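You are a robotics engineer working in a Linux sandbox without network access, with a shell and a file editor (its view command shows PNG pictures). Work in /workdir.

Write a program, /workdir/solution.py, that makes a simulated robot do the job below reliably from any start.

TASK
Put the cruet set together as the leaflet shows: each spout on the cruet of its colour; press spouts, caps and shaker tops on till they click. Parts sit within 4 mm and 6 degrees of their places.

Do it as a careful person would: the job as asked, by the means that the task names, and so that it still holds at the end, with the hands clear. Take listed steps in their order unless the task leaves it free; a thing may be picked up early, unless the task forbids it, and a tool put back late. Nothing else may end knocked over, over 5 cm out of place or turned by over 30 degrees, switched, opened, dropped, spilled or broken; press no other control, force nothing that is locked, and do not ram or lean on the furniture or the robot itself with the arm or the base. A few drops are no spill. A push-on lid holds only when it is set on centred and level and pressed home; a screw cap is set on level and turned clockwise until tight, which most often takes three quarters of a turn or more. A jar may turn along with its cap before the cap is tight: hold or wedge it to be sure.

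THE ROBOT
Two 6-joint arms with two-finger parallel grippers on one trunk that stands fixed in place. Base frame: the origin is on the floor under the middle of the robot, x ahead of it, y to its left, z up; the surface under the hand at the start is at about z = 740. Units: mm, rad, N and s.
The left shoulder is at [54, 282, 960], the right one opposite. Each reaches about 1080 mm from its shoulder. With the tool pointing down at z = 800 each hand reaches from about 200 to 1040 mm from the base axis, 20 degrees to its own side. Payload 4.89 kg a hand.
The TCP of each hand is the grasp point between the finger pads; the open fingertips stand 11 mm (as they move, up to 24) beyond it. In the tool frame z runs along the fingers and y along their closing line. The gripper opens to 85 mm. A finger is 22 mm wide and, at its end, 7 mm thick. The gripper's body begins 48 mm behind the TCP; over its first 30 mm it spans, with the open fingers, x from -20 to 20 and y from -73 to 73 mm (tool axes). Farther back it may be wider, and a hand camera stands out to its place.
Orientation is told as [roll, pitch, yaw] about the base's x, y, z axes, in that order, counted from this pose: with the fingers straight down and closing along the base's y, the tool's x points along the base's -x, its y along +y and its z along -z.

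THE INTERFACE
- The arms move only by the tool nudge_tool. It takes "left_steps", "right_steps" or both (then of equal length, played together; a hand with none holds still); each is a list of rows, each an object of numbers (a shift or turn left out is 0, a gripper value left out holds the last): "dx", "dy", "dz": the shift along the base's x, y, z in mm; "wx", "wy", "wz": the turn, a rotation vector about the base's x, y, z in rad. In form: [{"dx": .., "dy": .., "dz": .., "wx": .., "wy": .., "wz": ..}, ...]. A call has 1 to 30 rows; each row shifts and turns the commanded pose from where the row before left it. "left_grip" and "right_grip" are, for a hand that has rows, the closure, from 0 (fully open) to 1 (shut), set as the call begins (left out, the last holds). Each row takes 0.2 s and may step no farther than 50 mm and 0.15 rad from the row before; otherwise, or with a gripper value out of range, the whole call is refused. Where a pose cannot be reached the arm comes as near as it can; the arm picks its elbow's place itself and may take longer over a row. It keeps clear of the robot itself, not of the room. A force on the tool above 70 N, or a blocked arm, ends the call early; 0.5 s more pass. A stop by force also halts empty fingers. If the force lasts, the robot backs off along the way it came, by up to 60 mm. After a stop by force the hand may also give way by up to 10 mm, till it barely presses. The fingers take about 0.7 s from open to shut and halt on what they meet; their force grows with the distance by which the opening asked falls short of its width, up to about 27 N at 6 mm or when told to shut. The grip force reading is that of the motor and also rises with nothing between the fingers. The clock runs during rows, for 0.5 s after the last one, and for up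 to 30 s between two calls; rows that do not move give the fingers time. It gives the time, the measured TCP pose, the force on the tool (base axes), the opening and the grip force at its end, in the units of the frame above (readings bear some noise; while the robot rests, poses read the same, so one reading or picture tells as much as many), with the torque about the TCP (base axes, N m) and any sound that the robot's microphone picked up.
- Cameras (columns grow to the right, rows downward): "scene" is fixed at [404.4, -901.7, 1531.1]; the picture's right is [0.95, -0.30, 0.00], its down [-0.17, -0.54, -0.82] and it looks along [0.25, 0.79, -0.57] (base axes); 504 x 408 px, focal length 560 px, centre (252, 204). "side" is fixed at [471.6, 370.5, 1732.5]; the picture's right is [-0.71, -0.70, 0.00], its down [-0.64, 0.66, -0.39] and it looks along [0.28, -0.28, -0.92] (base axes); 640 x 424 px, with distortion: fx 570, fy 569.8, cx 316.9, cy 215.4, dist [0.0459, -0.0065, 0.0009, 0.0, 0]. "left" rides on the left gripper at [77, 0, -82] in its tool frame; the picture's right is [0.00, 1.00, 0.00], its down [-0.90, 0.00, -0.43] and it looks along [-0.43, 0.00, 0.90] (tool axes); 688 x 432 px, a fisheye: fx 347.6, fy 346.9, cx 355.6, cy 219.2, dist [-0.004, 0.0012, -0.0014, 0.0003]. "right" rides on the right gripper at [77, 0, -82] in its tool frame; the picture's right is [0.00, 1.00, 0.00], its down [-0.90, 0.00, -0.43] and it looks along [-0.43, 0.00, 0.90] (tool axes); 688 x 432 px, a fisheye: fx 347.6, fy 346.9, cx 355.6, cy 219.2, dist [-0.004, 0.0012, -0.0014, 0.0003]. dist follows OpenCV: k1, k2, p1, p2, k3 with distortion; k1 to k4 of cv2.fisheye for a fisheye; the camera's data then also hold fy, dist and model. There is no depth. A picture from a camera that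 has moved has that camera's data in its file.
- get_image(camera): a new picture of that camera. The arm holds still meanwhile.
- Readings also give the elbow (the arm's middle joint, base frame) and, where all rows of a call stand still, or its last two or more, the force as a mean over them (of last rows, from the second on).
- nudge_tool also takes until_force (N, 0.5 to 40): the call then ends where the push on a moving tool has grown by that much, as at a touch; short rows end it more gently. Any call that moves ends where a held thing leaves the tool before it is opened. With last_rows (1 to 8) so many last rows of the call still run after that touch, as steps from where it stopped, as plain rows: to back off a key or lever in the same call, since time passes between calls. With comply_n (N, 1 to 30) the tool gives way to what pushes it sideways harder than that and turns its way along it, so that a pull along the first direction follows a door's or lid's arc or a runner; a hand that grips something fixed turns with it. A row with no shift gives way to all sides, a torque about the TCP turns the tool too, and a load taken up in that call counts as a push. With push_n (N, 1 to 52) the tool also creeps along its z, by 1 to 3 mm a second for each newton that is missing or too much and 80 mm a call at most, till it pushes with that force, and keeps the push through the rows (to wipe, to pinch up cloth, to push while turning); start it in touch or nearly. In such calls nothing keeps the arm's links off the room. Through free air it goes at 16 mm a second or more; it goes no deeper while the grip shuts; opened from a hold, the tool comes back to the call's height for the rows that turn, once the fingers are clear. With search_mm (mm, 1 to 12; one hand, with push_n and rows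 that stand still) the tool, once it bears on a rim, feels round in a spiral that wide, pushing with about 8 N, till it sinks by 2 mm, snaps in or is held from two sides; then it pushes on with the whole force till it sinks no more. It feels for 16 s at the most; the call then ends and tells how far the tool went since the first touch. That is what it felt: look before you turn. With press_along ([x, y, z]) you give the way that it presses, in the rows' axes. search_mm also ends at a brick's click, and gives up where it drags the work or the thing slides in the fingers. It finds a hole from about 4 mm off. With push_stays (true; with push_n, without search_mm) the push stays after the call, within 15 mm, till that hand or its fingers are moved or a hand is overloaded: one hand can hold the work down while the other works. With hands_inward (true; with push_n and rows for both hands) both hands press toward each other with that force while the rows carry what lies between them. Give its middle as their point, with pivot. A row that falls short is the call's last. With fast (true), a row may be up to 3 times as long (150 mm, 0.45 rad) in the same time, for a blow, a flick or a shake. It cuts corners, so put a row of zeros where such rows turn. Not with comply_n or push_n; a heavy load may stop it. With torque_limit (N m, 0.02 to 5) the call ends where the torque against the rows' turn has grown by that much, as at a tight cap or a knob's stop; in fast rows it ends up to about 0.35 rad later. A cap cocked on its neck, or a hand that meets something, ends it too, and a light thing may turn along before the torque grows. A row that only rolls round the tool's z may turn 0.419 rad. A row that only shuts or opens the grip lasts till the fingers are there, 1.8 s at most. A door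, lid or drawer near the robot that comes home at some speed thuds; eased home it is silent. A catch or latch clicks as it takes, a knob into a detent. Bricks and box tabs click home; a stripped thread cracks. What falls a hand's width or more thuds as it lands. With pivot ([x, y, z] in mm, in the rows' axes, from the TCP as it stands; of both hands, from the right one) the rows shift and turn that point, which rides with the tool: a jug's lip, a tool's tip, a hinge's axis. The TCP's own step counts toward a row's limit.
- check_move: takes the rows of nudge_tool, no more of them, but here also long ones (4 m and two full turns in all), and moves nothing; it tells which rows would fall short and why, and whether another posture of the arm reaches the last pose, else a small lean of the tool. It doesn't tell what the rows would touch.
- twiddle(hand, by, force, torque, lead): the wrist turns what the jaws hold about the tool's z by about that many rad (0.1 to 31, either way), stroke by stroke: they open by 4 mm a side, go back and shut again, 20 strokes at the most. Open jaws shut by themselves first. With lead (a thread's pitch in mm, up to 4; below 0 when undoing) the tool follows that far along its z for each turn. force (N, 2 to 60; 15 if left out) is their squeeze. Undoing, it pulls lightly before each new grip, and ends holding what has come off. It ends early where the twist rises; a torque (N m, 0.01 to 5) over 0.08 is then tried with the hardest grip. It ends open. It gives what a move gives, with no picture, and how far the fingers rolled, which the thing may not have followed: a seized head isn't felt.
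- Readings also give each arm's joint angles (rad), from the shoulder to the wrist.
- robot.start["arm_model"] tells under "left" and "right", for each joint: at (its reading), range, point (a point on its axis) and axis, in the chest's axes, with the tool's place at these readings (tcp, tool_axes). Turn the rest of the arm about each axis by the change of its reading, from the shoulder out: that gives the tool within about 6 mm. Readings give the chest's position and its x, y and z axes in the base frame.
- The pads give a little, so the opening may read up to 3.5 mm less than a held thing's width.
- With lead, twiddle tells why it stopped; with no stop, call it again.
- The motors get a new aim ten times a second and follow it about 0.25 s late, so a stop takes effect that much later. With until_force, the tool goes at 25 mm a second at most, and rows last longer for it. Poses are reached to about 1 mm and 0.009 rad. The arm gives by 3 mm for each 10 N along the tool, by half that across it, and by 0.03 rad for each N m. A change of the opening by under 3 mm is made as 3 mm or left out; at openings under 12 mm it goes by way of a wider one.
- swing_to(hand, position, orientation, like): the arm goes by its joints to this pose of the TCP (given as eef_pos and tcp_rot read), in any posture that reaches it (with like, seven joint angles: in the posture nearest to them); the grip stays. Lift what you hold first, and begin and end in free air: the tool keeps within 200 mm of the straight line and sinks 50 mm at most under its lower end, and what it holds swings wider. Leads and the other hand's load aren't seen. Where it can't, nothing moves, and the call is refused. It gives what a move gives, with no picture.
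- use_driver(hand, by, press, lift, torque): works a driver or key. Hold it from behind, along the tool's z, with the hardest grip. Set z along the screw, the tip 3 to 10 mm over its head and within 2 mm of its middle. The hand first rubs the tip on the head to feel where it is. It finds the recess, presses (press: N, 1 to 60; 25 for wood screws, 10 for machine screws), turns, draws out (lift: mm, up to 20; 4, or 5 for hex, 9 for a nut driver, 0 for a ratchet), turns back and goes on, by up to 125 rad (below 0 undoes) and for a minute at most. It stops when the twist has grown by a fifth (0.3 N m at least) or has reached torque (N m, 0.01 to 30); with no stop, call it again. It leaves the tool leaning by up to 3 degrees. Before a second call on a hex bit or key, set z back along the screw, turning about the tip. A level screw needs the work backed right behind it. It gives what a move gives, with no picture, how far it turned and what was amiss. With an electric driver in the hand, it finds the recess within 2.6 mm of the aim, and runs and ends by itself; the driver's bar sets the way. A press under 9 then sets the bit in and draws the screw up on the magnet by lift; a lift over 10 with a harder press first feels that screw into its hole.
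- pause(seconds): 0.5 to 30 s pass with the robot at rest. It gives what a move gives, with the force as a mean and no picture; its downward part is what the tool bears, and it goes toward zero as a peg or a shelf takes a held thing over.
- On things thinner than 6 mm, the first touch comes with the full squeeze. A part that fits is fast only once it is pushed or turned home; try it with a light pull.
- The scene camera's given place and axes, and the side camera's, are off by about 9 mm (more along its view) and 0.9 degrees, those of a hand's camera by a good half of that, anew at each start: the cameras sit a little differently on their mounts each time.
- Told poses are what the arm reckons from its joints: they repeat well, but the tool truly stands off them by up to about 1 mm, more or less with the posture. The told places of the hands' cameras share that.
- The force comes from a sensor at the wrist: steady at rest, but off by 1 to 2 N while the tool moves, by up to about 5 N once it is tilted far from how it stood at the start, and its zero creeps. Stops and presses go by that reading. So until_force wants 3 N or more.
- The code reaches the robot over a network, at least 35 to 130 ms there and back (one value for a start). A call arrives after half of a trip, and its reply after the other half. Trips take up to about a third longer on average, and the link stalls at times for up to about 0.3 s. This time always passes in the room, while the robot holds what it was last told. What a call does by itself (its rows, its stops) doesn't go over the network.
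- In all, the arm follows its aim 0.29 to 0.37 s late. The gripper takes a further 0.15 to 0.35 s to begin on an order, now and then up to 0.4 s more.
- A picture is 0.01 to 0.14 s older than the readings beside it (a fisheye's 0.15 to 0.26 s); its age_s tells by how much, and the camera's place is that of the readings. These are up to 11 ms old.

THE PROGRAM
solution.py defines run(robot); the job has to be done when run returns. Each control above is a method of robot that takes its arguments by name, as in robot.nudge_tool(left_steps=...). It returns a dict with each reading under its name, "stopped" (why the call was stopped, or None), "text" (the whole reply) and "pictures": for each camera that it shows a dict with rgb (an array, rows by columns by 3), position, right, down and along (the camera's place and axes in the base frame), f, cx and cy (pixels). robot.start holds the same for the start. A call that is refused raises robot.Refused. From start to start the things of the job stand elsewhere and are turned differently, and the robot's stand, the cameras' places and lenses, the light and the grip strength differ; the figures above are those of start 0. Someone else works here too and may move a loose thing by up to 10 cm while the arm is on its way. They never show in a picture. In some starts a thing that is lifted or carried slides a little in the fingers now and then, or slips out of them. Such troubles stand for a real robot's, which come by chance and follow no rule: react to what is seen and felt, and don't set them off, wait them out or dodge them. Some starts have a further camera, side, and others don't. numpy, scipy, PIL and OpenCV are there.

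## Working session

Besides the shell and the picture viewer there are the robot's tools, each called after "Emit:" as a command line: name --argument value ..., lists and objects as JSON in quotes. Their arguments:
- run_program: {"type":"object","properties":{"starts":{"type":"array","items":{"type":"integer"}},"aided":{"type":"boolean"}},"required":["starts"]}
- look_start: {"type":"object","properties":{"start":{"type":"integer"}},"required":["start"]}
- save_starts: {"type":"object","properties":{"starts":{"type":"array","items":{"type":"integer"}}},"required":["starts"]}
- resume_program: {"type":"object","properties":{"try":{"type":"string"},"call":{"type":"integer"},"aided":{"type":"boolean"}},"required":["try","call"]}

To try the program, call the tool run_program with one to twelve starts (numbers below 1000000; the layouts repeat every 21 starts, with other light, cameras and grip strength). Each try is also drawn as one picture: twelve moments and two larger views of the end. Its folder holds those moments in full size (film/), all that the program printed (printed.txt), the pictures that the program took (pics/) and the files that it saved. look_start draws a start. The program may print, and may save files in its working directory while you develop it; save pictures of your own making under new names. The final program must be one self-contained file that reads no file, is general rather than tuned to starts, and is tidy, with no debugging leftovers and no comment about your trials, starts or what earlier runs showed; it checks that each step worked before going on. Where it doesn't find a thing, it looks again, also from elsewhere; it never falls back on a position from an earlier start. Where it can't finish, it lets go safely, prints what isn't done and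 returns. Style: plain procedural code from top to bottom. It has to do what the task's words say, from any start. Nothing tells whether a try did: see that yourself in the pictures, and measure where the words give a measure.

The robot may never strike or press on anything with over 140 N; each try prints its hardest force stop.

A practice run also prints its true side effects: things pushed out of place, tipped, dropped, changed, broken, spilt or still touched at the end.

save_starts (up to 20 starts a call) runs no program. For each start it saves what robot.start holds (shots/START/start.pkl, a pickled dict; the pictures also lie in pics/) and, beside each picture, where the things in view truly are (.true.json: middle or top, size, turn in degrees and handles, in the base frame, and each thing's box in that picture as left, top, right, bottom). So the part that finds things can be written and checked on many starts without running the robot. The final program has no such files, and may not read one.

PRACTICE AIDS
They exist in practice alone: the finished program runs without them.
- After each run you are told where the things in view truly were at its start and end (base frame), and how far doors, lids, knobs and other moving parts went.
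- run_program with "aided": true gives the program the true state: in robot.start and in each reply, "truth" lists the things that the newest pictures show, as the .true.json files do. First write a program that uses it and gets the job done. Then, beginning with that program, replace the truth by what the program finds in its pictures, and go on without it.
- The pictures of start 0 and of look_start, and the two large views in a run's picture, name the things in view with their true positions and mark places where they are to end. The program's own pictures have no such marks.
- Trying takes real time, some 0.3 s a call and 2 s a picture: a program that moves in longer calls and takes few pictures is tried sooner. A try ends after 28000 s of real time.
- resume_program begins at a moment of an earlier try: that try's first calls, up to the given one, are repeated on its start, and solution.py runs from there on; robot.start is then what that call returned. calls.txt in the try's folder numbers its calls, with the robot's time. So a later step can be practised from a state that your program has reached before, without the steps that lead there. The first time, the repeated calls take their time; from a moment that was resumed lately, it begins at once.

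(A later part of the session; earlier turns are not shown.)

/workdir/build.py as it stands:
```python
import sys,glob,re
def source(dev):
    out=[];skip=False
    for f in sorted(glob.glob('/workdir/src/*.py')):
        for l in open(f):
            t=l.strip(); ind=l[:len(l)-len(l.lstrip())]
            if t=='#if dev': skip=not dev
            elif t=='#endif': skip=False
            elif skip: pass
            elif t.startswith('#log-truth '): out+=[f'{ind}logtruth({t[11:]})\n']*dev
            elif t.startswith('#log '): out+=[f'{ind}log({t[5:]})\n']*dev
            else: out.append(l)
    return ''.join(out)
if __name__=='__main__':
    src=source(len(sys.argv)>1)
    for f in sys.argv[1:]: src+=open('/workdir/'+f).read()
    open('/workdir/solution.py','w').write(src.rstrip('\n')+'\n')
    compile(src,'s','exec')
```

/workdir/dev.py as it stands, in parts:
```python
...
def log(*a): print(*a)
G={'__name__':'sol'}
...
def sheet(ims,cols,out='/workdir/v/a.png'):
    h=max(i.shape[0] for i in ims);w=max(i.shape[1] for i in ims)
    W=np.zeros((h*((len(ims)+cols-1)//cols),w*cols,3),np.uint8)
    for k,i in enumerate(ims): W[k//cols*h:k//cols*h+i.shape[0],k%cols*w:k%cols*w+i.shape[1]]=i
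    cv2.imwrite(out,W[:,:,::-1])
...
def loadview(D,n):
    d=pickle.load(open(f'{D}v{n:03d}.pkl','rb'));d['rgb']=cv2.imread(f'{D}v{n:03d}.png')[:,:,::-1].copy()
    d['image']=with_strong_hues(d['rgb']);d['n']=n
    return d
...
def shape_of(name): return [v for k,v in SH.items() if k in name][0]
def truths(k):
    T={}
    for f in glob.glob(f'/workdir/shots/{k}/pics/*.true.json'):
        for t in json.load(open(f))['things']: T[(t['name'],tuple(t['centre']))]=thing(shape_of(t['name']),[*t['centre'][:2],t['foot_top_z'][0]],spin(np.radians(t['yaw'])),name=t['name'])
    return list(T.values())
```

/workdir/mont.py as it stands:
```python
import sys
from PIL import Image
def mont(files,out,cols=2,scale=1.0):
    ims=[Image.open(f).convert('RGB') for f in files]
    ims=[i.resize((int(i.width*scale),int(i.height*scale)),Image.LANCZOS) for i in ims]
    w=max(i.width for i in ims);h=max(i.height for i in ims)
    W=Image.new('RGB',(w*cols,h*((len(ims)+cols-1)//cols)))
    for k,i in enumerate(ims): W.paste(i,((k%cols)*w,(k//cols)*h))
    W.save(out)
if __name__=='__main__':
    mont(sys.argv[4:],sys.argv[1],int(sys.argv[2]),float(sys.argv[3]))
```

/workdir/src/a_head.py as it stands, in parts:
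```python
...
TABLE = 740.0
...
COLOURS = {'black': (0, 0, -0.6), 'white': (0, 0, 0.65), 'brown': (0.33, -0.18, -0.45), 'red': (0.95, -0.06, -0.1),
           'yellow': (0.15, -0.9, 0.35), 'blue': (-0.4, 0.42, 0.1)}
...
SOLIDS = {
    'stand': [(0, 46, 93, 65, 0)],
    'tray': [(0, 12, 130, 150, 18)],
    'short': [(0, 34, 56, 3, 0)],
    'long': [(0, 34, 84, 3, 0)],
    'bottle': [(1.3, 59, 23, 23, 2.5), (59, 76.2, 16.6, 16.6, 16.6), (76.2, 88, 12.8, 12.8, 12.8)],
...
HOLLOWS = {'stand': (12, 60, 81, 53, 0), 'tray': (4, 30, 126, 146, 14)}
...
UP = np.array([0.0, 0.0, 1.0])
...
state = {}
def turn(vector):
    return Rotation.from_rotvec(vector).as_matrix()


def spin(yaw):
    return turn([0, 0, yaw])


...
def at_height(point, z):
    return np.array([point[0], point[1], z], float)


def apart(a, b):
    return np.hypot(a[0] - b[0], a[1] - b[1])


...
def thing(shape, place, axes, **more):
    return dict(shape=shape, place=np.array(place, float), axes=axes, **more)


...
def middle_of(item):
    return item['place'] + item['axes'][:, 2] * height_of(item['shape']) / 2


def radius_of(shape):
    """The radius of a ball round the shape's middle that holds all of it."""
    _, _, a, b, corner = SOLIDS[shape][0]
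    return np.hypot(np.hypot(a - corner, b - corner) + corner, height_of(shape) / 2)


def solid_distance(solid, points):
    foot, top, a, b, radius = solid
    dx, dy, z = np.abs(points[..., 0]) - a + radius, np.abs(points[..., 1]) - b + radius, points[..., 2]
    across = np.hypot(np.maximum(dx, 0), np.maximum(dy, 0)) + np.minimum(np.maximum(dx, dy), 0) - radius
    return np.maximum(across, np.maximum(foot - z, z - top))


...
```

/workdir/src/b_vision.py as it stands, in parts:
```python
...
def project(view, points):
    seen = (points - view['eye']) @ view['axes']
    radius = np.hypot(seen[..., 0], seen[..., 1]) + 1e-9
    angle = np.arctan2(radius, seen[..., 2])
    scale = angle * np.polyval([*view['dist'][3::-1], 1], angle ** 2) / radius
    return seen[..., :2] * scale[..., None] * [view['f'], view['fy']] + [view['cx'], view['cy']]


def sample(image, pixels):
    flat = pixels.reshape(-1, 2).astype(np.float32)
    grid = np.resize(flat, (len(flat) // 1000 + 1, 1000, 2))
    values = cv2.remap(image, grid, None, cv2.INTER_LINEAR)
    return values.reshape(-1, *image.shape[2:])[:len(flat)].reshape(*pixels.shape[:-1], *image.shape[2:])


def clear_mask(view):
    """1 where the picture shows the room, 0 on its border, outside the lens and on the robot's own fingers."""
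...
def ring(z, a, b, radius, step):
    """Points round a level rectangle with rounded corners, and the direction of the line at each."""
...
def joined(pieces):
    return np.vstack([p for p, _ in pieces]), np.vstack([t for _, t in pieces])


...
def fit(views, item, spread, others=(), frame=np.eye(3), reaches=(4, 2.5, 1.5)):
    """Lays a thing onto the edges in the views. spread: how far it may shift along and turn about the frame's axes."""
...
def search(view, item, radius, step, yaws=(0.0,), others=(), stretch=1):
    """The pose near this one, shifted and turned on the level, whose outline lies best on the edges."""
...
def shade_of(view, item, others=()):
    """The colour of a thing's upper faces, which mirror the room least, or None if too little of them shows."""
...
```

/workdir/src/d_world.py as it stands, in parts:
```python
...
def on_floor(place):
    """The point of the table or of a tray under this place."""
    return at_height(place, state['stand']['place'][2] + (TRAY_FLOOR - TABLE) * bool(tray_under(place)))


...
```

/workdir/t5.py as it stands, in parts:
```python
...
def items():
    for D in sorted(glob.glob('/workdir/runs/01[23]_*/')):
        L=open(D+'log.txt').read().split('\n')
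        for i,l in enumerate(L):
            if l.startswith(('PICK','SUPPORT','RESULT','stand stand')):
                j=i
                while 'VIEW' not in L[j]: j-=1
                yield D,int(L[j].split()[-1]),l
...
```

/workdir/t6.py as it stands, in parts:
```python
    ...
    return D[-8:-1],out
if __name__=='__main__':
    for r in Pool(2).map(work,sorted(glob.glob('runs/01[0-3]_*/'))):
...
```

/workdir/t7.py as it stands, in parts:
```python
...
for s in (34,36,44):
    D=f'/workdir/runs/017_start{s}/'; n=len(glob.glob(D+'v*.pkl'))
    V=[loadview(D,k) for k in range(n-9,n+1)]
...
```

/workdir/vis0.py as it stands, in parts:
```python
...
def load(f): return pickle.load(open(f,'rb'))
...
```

```bash
cd /workdir && kill -- -$(cat /tmp/bash_jobs.1000/eb497862ee53/pid) 2>/dev/null; cat > t8.py <<'E'
from dev import *
import time,sys
G['FACES'].update(short=[(34,50,1,0)],long=[(34,78,1,0)])
def rim_points(item):
    return item['place']+joined([ring(z,*s[2:],4) for s in SOLIDS[item['shape']] for z in s[:2]])[0]@item['axes'].T
def likeness(view, shade, others):
    rgb = cv2.GaussianBlur(view['rgb'].astype(np.float32), (0, 0), 1.0) + 1
    shades = np.log([rgb[..., 0] / rgb[..., 1], rgb[..., 2] / rgb[..., 1], rgb.mean(2) / np.median(rgb.mean(2))])
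    gaps = np.linalg.norm((np.moveaxis(shades, 0, 2) - shade) * [1, 1, 0.4], axis=2)
    like = (clear_mask(view) / (1 + (gaps / (0.12 + 0.25 * np.hypot(*shade[:2]))) ** 2)).astype(np.float32)
    for other in others:
        if other['shape'] not in HOLLOWS:
            cv2.fillConvexPoly(like, cv2.convexHull(np.round(project(view, rim_points(other))).astype(np.int32)), 0)
    return like
def patches(views, shape, shade, centre, others, count):
    grid = np.arange(-200, 201, 2.5)
    level = at_height(centre, TABLE) + np.dstack([*np.meshgrid(grid, grid), np.zeros((len(grid),) * 2)])
    size = {'cap':5,'top':9,'spout':9,'bottle':17}.get(shape,13) / 2.5
    low = {'cap':9,'top':12,'spout':16,'bottle':26}.get(shape,6)
    maps = [likeness(view, shade, others) for view in views]
    lifts = low + np.array([0, 10, 20, 45])
    scores = []
    for lift in lifts:
        flats = [sample(like, project(view, level + lift * UP)) for view, like in zip(views, maps)]
        scores.append(np.min([cv2.GaussianBlur(flat, (0, 0), size) - cv2.GaussianBlur(flat, (0, 0), 2.5 * size) for flat in flats], axis=0))
    scores = np.array(scores); out=[]
    for _ in range(count):
        k, *cell = np.unravel_index(scores.argmax(), scores.shape)
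        out.append((level[tuple(cell)] + lifts[k] * UP, scores.max()))
        scores[:, np.linalg.norm(level - level[tuple(cell)], axis=2) < 7 * size] = -1
    return out
def cases():
  for s in (34,36,44):
    D=f'/workdir/runs/017_start{s}/'; n=len(glob.glob(D+'v*.pkl'))
    V=[loadview(D,k) for k in range(n-9,n+1)]
    T={}
    for v in V:
        for t in v['truth']: T[(t['name'],tuple(t['centre']))]=t
    for k in range(9,20):
        v=loadview(D,k)
        if len(v['state']['loose'])>=17: break
    L=v['state']['loose']; vs=[loadview(D,k-1),loadview(D,k-2)]
    st=V[0]['state']; C=[st['stand']['place'],*[t['place'] for t in st['trays'].values()],*[(t['place']+st['stand']['place'])/2 for t in st['trays'].values()]]
    for t in T.values():
        if t['centre'][2]<700 or 'stand' in t['name'] or t['tilt']<20: continue
        c=np.array(t['centre']); k=np.argmin([apart(c,x) for x in C]); views=V[2*k:2*k+2]; shape=shape_of(t['name'])
        col={'salt':'white','pepper':'black'}; colour=None if shape in('cap','short','long') else next(c for c in COLOURS if c in t['name'].replace('salt','white').replace('pepper','black'))
        p=next(p for p in L if p['shape']==shape and p['colour']==colour)
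        shade=p['shade'] if p['shade'] is not None else np.mean([shade_of(v,p) for v in vs],0)
        others=[thing(shape_of(u['name']),[*u['centre'][:2],u['foot_top_z'][0]],spin(np.radians(u['yaw']))) for u in T.values() if u['tilt']==0 and 'stand' not in u['name']]+[st['stand'],*st['trays'].values()]
        state.update(stand=st['stand'],trays=st['trays'],seated=[],loose=[])
        yield s,t,views,shape,shade,C[k],others
if __name__=='__main__':
    for s,t,views,shape,shade,centre,others in cases():
        t0=time.time(); P=patches(views,shape,shade,centre,others,8); c=np.array(t['centre'])
        print(s,t['name'],t['tilt'],shade,'%.1fs'%(time.time()-t0),[(i,'%.2f'%sc,(p-c).round().tolist()) for i,(p,sc) in enumerate(P) if apart(p,c)<25][:2],'best %.2f %.2f'%(P[0][1],P[1][1]),flush=True)
E
time python3 t8.py
```

```text
34 short divider 180 [ 0.38 -0.34  0.03] 0.1s [] best 0.32 0.19
34 brown soy cruet 90 [ 0.42 -0.27 -0.72] 0.1s [(0, '0.27', [-15.0, -7.0, 13.0])] best 0.27 0.22
34 red ketchup cruet 77 [ 1.09 -0.16 -0.21] 0.1s [(0, '0.22', [-16.0, -13.0, -10.0])] best 0.22 0.18
34 white spout cap 90 [ 0.05 -0.08  0.99] 0.0s [(0, '0.29', [1.0, -10.0, 46.0]), (1, '0.23', [-12.0, -2.0, 1.0])] best 0.29 0.23
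34 blue cruet spout 133 [-0.27  0.32  0.29] 0.0s [] best 0.09 0.08
34 white spout cap 90 [ 0.05 -0.08  0.99] 0.0s [(1, '0.23', [-7.0, -21.0, 1.0]), (5, '0.14', [6.0, -14.0, 11.0])] best 0.29 0.23
34 yellow cruet spout 90 [ 0.2  -0.95  0.52] 0.0s [(0, '0.19', [16.0, 3.0, -1.0]), (1, '0.18', [-6.0, -9.0, 44.0])] best 0.19 0.18
34 white spout cap 180 [ 0.05 -0.08  0.99] 0.0s [] best 0.29 0.23
36 short divider 91 [ 0.28 -0.24 -0.19] 0.0s [(1, '0.29', [-2.0, 19.0, 32.0])] best 0.37 0.29
36 short divider 90 [ 0.28 -0.24 -0.19] 0.0s [(1, '0.29', [-5.0, 8.0, 39.0])] best 0.37 0.29
36 brown soy cruet 90 [ 0.33 -0.15 -0.63] 0.0s [(0, '0.26', [10.0, 8.0, -1.0])] best 0.26 0.20
36 yellow patis cruet 54 [ 0.14 -1.05  0.16] 0.0s [(0, '0.39', [-17.0, 1.0, 28.0])] best 0.39 0.30
36 red ketchup cruet 90 [ 0.88 -0.03 -0.21] 0.0s [(0, '0.24', [22.0, 0.0, -9.0])] best 0.24 0.22
36 square salt shaker 90 [-0.06  0.    0.67] 0.0s [(0, '0.34', [11.0, 3.0, 15.0])] best 0.34 0.24
36 brown cruet spout 132 [ 0.3  -0.22 -0.41] 0.0s [(5, '0.19', [-0.0, -3.0, -1.0])] best 0.32 0.29
44 short divider 97 [ 0.32 -0.29 -0.11] 0.0s [] best 0.17 0.17
44 brown soy cruet 90 [ 0.32 -0.23 -0.73] 0.0s [] best 0.20 0.17
44 yellow patis cruet 101 [ 0.22 -1.12  0.03] 0.0s [(0, '0.24', [-4.0, -20.0, -6.0])] best 0.24 0.17
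44 red ketchup cruet 110 [ 1.   -0.14 -0.18] 0.0s [(0, '0.32', [-1.0, -11.0, -5.0])] best 0.32 0.11
44 brown cruet spout 133 [ 0.39 -0.28 -0.32] 0.0s [(0, '0.27', [0.0, 3.0, -9.0])] best 0.27 0.25
44 white spout cap 180 [ 0.01 -0.06  0.69] 0.0s [] best 0.40 0.35
real	0m1.870s
user	0m1.979s
sys	0m0.056s
```

```bash
cd /workdir && cat > t9.py <<'E'
from t8 import *
TUM={'short':[(1.57,0,0)],'long':[(1.57,0,0)],'bottle':[(0,1.57,0),(0,1.15,0),(0,1.9,0)],'spout':[(0,1.57,0),(0,2.31,0)],'top':[(0,1.57,0),(0,3.14,0)],'cap':[(0,1.57,0),(0,3.14,0)]}
def floor_z(p):
    st=state['stand']
    if solid_distance(HOLLOWS['stand'],(at_height(p,770)-st['place'])@st['axes'])<0: return 752
    return on_floor(p)[2]
def tumbled(views,shape,point,others):
    step={'cap':1.5,'top':2.5,'spout':2.5}.get(shape,4.0); R=radius_of(shape)
    gs=[]
    for view in views:
      for tumble in TUM[shape]:
        item=thing(shape,np.zeros(3),turn(tumble)); m=middle_of(item)
        z=floor_z(point)+m[2]-rim_points(item)[:,2].min()
        p=view['eye']+(point-view['eye'])*(z-view['eye'][2])/(point[2]-view['eye'][2])
        item['place']=p-m
        yaws=np.arange(0,2*np.pi,1.6*step/R) if tumble[1]<3 else [0]
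        gs.append(search(view,item,0.4*R+5,step,yaws,others))
    return gs
def refine(views,g,others):
    for r in ((9,6),(6,4),(4,2.5,1.5)):
        g=fit(views,g,[5,5,5,.15,.15,.15],others,reaches=r)
    return g
if __name__=='__main__':
    ims=[];res=[]
    for i,(s,t,views,shape,shade,centre,others) in enumerate(cases()):
        if i%2!=int(sys.argv[1]): continue
        t0=time.time(); P=patches(views,shape,shade,centre,others,4); c=np.array(t['centre'])
        F=[]
        for k,(p,sc) in enumerate(P):
            gs=tumbled(views,shape,p,others)
            F+=[dict(refine(views,g,others),k=k,first=g['score'],g=g) for g in gs if g['score']>0.05]
        F.sort(key=lambda f:-f['score']); res.append((i,F))
        d=lambda f:f"k{f['k']} {f['first']:.2f}>{f['score']:.2f} d{np.linalg.norm(middle_of(f)-c):.0f} t{np.degrees(np.arccos(f['axes'][2,2])):.0f}"
        print(i,s,t['name'],t['tilt'],'%.0fs'%(time.time()-t0),'|',d(F[0]),'| near:',[d(f) for f in F if apart(middle_of(f),c)<15][:2],'| far:',[d(f) for f in F if apart(middle_of(f),c)>25][:1],flush=True)
    pickle.dump(res,open(f'fine{sys.argv[1]}.pkl','wb'))
E
export OMP_NUM_THREADS=1 OPENBLAS_NUM_THREADS=1; (python3 t9.py 0 > o0.txt & python3 t9.py 1 > o1.txt; wait); cat o0.txt o1.txt | sort -n
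```

```text
0 34 short divider 180 2s | k0 0.19>0.18 d121 t77 | near: [] | far: ['k0 0.19>0.18 d121 t77']
1 34 brown soy cruet 90 9s | k0 0.22>0.21 d1 t90 | near: ['k0 0.22>0.21 d1 t90', 'k0 0.13>0.21 d1 t90'] | far: ['k1 0.20>0.07 d169 t104']
2 34 red ketchup cruet 77 10s | k0 0.19>0.33 d2 t77 | near: ['k0 0.19>0.33 d2 t77', 'k0 0.28>0.33 d2 t77'] | far: ['k2 0.24>0.24 d260 t88']
3 34 white spout cap 90 1s | k0 0.17>0.08 d12 t98 | near: ['k0 0.17>0.08 d12 t98', 'k1 0.09>0.04 d10 t174'] | far: ['k2 0.46>0.08 d124 t101']
4 34 blue cruet spout 133 3s | k3 0.13>0.05 d381 t124 | near: [] | far: ['k3 0.13>0.05 d381 t124']
5 34 white spout cap 90 1s | k0 0.17>0.08 d30 t98 | near: [] | far: ['k0 0.17>0.08 d30 t98']
6 34 yellow cruet spout 90 3s | k1 0.17>0.23 d1 t89 | near: ['k1 0.17>0.23 d1 t89', 'k1 0.19>0.08 d20 t147'] | far: ['k3 0.09>0.11 d113 t107']
7 34 white spout cap 180 1s | k0 0.17>0.08 d49 t98 | near: [] | far: ['k0 0.17>0.08 d49 t98']
8 36 short divider 91 3s | k1 0.33>0.36 d4 t91 | near: ['k1 0.33>0.36 d4 t91', 'k1 0.32>0.36 d4 t91'] | far: ['k0 0.09>0.24 d62 t87']
9 36 short divider 90 3s | k1 0.33>0.36 d12 t91 | near: ['k1 0.33>0.36 d12 t91', 'k1 0.32>0.36 d12 t91'] | far: ['k0 0.09>0.24 d52 t87']
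10 36 brown soy cruet 90 8s | k0 0.24>0.30 d4 t91 | near: ['k0 0.24>0.30 d4 t91', 'k0 0.26>0.28 d4 t88'] | far: ['k1 0.23>0.19 d249 t83']
11 36 yellow patis cruet 54 9s | k2 0.26>0.24 d235 t103 | near: ['k0 0.18>0.18 d2 t63', 'k1 0.22>0.18 d2 t63'] | far: ['k2 0.26>0.24 d235 t103']
12 36 red ketchup cruet 90 9s | k0 0.17>0.32 d2 t90 | near: ['k0 0.17>0.32 d2 t90', 'k1 0.23>0.32 d2 t90'] | far: ['k2 0.12>0.13 d211 t112']
13 36 square salt shaker 90 8s | k1 0.18>0.13 d285 t75 | near: [] | far: ['k1 0.18>0.13 d285 t75']
14 36 brown cruet spout 132 3s | k0 0.13>0.07 d97 t149 | near: [] | far: ['k0 0.13>0.07 d97 t149']
15 44 short divider 97 3s | k1 0.14>0.24 d16 t85 | near: ['k1 0.14>0.24 d16 t85', 'k1 0.17>0.22 d15 t86'] | far: ['k0 0.09>0.04 d207 t69']
16 44 brown soy cruet 90 9s | k0 0.16>0.21 d3 t90 | near: ['k0 0.16>0.21 d3 t90', 'k0 0.14>0.13 d12 t89'] | far: ['k1 0.15>0.08 d144 t102']
17 44 yellow patis cruet 101 9s | k1 0.16>0.32 d0 t104 | near: ['k1 0.16>0.32 d0 t104', 'k0 0.31>0.32 d0 t104'] | far: ['k2 0.20>0.22 d337 t106']
18 44 red ketchup cruet 110 10s | k3 0.21>0.37 d1 t109 | near: ['k3 0.21>0.37 d1 t109', 'k0 0.24>0.37 d1 t108'] | far: ['k3 0.14>0.17 d27 t71']
19 44 brown cruet spout 133 3s | k0 0.34>0.40 d2 t133 | near: ['k0 0.34>0.40 d2 t133', 'k0 0.31>0.40 d2 t133'] | far: ['k1 0.14>0.07 d93 t149']
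20 44 white spout cap 180 1s | k0 0.31>0.35 d128 t158 | near: [] | far: ['k0 0.31>0.35 d128 t158']
```

```bash
cd /workdir
ls shots/1/pics shots/0/pics; python3 mont.py v/a.png 3 0.9 shots/0/pics/000_scene.png shots/1/pics/000_scene.png shots/3/pics/000_scene.png shots/7/pics/000_scene.png shots/13/pics/000_scene.png shots/16/pics/000_scene.png
```

```text
shots/0/pics:
000_left.json
000_left.png
000_left.true.json
000_right.json
000_right.png
000_right.true.json
000_scene.json
000_scene.png
000_scene.true.json
000_side.json
000_side.png
000_side.true.json

shots/1/pics:
000_left.json
000_left.png
000_left.true.json
000_right.json
000_right.png
000_right.true.json
000_scene.json
000_scene.png
000_scene.true.json
000_side.json
000_side.png
000_side.true.json
```

View /workdir/v/a.png

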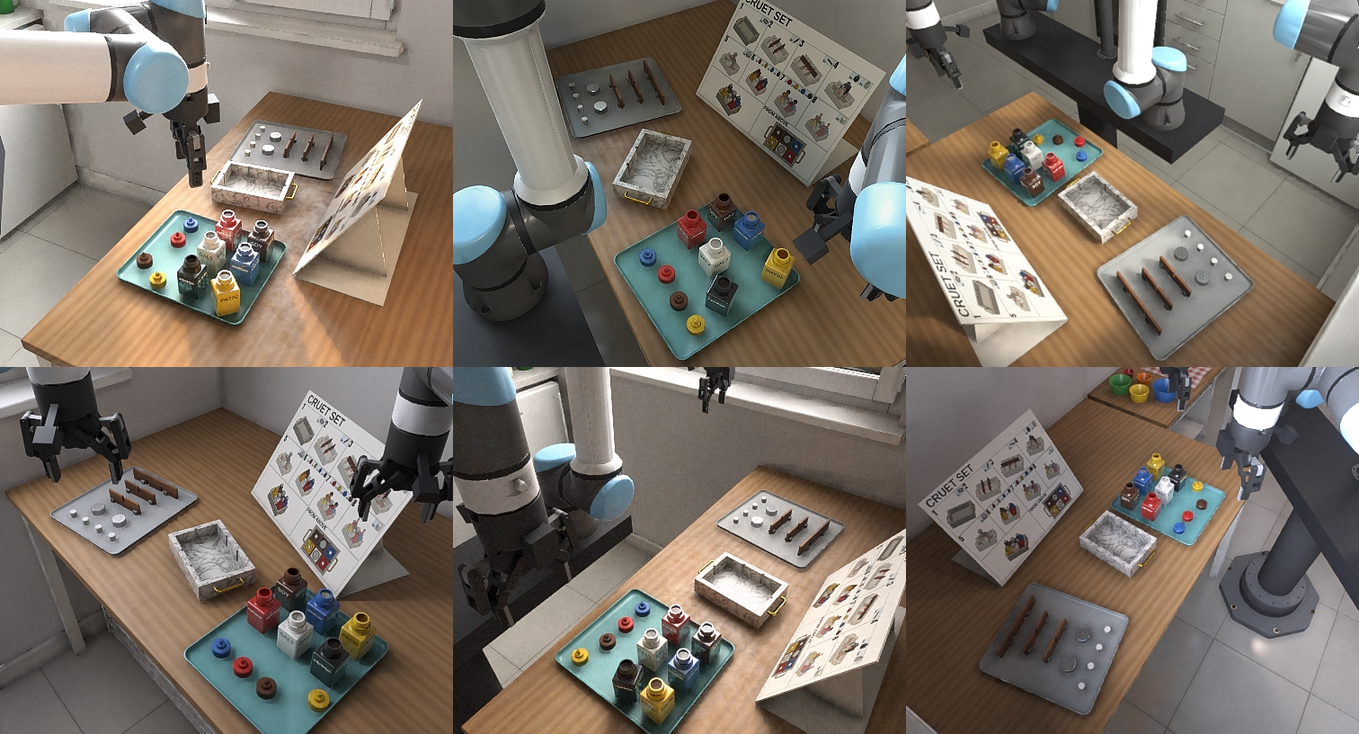

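```bash
cd /workdir && cat > t7.py <<'E'
from dev import *
ims=[]
for D in sorted(glob.glob('/workdir/runs/018_*/'))+sorted(glob.glob('/workdir/runs/013_*/'))[:4]:
    v=loadview(D,7); st=loadview(D,11)['state']; T=st['trays']
    o=(T['teal']['place']+T['grey']['place'])/2; x=T['teal']['place']-T['grey']['place']; x/=np.linalg.norm(x); y=np.cross(UP,x)
    if y@(o-st['shoulder'])<0: y=-y
    gx=np.arange(-480,480,2.4); gy=np.arange(420,-260,-2.4)
    X,Y=np.meshgrid(gx,gy); P=o+X[...,None]*x+Y[...,None]*y
    im=sample(v['rgb'],project(v,P)).copy()
    for k in (0,100,200,300): im[np.argmin(abs(gy-k)),::4]=(255,0,255)
    for k in (-200,0,200): im[::4,np.argmin(abs(gx-k))]=(255,0,255)
    ims.append(im); print(D[-4:],(st['stand']['place']-o)@np.c_[x,y], (st['shoulder']-o)@np.c_[x,y])
sheet(ims,4)
E
python3 t7.py
```

```text
t37/ [45.1  35.95] [ 295.74 -700.31]
t42/ [-19.13  -7.82] [ 265.94 -757.6 ]
t43/ [11.21 -3.21] [ 200.1  -370.17]
t45/ [ 7.95 -2.04] [ 125.41 -384.77]
t46/ [ 14.85 -19.79] [ 115.09 -388.02]
t47/ [ 2.16 34.02] [ 396.02 -683.11]
t48/ [ 0.9  50.92] [ 288.93 -799.12]
t50/ [19.97 28.1 ] [ 316.54 -739.65]
t34/ [13.42 55.12] [ 137.96 -424.6 ]
t35/ [18.86 45.52] [ 183.07 -372.05]
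t36/ [17.96 56.18] [ 195.1  -800.43]
t37/ [ 14.19 120.61] [ 444.77 -527.06]
```

View /workdir/v/a.png

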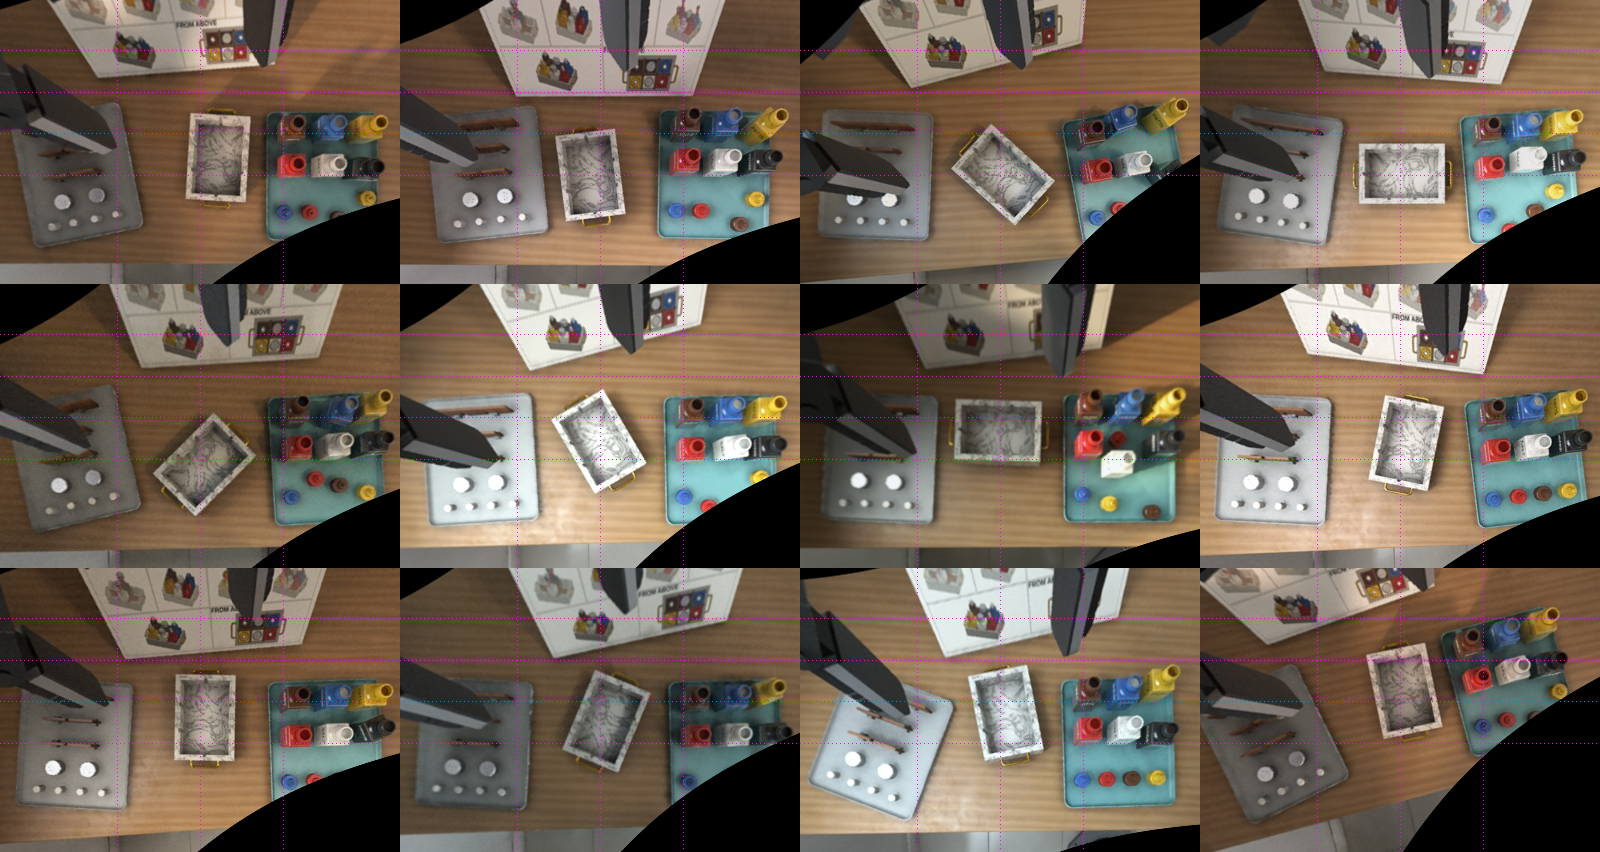

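```bash
cd /workdir
python3 - <<'E'
import pickle,numpy as np
np.set_printoptions(precision=2,suppress=True)
s=pickle.load(open('/workdir/shots/1/start.pkl','rb'))
for h in ('left','right'):
    m=s['arm_model'][h]; print(h,{k:np.array(v).round(2).tolist() for k,v in m.items() if k in('range','point','at')})
for k in range(20):
    s=pickle.load(open(f'/workdir/shots/{k}/start.pkl','rb')); print(k,s['left_eef_pos'],s['right_eef_pos'])
E
```

```text
left {'at': [-1.55, 0.06, 0.0, 1.71, 1.77, 1.57, -1.55], 'range': [[-2.97, 2.97], [-1.66, 1.95], [0.0, 0.0], [0.03, 2.86], [-1.15, 4.76], [-2.97, 2.97], [-3.05, 3.05]], 'point': [[60.0, 420.0, 0.0], [198.0, 416.6, 0.0], [198.0, 416.6, 0.0], [67.6, 444.9, 424.3], [77.1, 829.0, 346.8], [204.1, 825.9, 346.8], [206.6, 925.8, 246.8]]}
right {'at': [0.66, 0.31, 0.0, 1.33, 1.65, 1.57, 0.66], 'range': [[-2.97, 2.97], [-1.66, 1.95], [0.0, 0.0], [0.03, 2.86], [-1.15, 4.76], [-2.97, 2.97], [-3.05, 3.05]], 'point': [[60.0, -420.0, 0.0], [-24.7, -311.1, 0.0], [-24.7, -311.1, 0.0], [159.5, -333.7, 404.1], [468.0, -93.7, 374.2], [390.0, 6.5, 374.2], [469.1, 67.9, 274.3]]}
0 [672.3, 259.7, 1067.6] [560.8, -193.6, 1058.1]
1 [206.1, 925.8, 1064.7] [469.1, 68.2, 1092.4]
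2 [597.5, 109.7, 1037.2] [485.7, -380.2, 1094.8]
3 [206.5, 925.1, 1043.6] [554.7, 81.8, 1024.6]
4 [207.3, 917.6, 992.7] [558.7, 37.0, 1038.4]
5 [622.9, 376.2, 1014.9] [615.1, -147.4, 996.4]
6 [661.4, 230.2, 1058.7] [629.7, -422.8, 1033.4]
7 [619.5, 292.7, 1093.8] [630.3, -176.1, 1031.0]
8 [667.4, 247.0, 1022.1] [661.7, -356.9, 1038.3]
9 [415.2, 570.7, 1152.7] [654.4, -396.8, 1095.1]
10 [542.0, 253.7, 1080.3] [541.7, -336.2, 1060.9]
11 [610.7, 324.7, 991.1] [541.2, -144.7, 1046.4]
12 [728.2, 319.0, 990.4] [603.3, -253.9, 1029.2]
13 [207.8, 912.9, 1015.6] [472.7, 41.5, 1099.9]
14 [206.3, 925.4, 1044.4] [470.6, 63.6, 1002.4]
15 [431.5, 542.5, 1024.0] [469.0, -383.8, 1042.7]
16 [522.5, 203.0, 1093.9] [520.1, -209.4, 1025.5]
17 [618.0, 228.8, 993.2] [510.8, -229.8, 1042.6]
18 [598.7, 206.2, 1035.7] [644.7, -293.8, 1045.7]
19 [639.3, 300.6, 1055.0] [680.9, -308.2, 1024.3]
```

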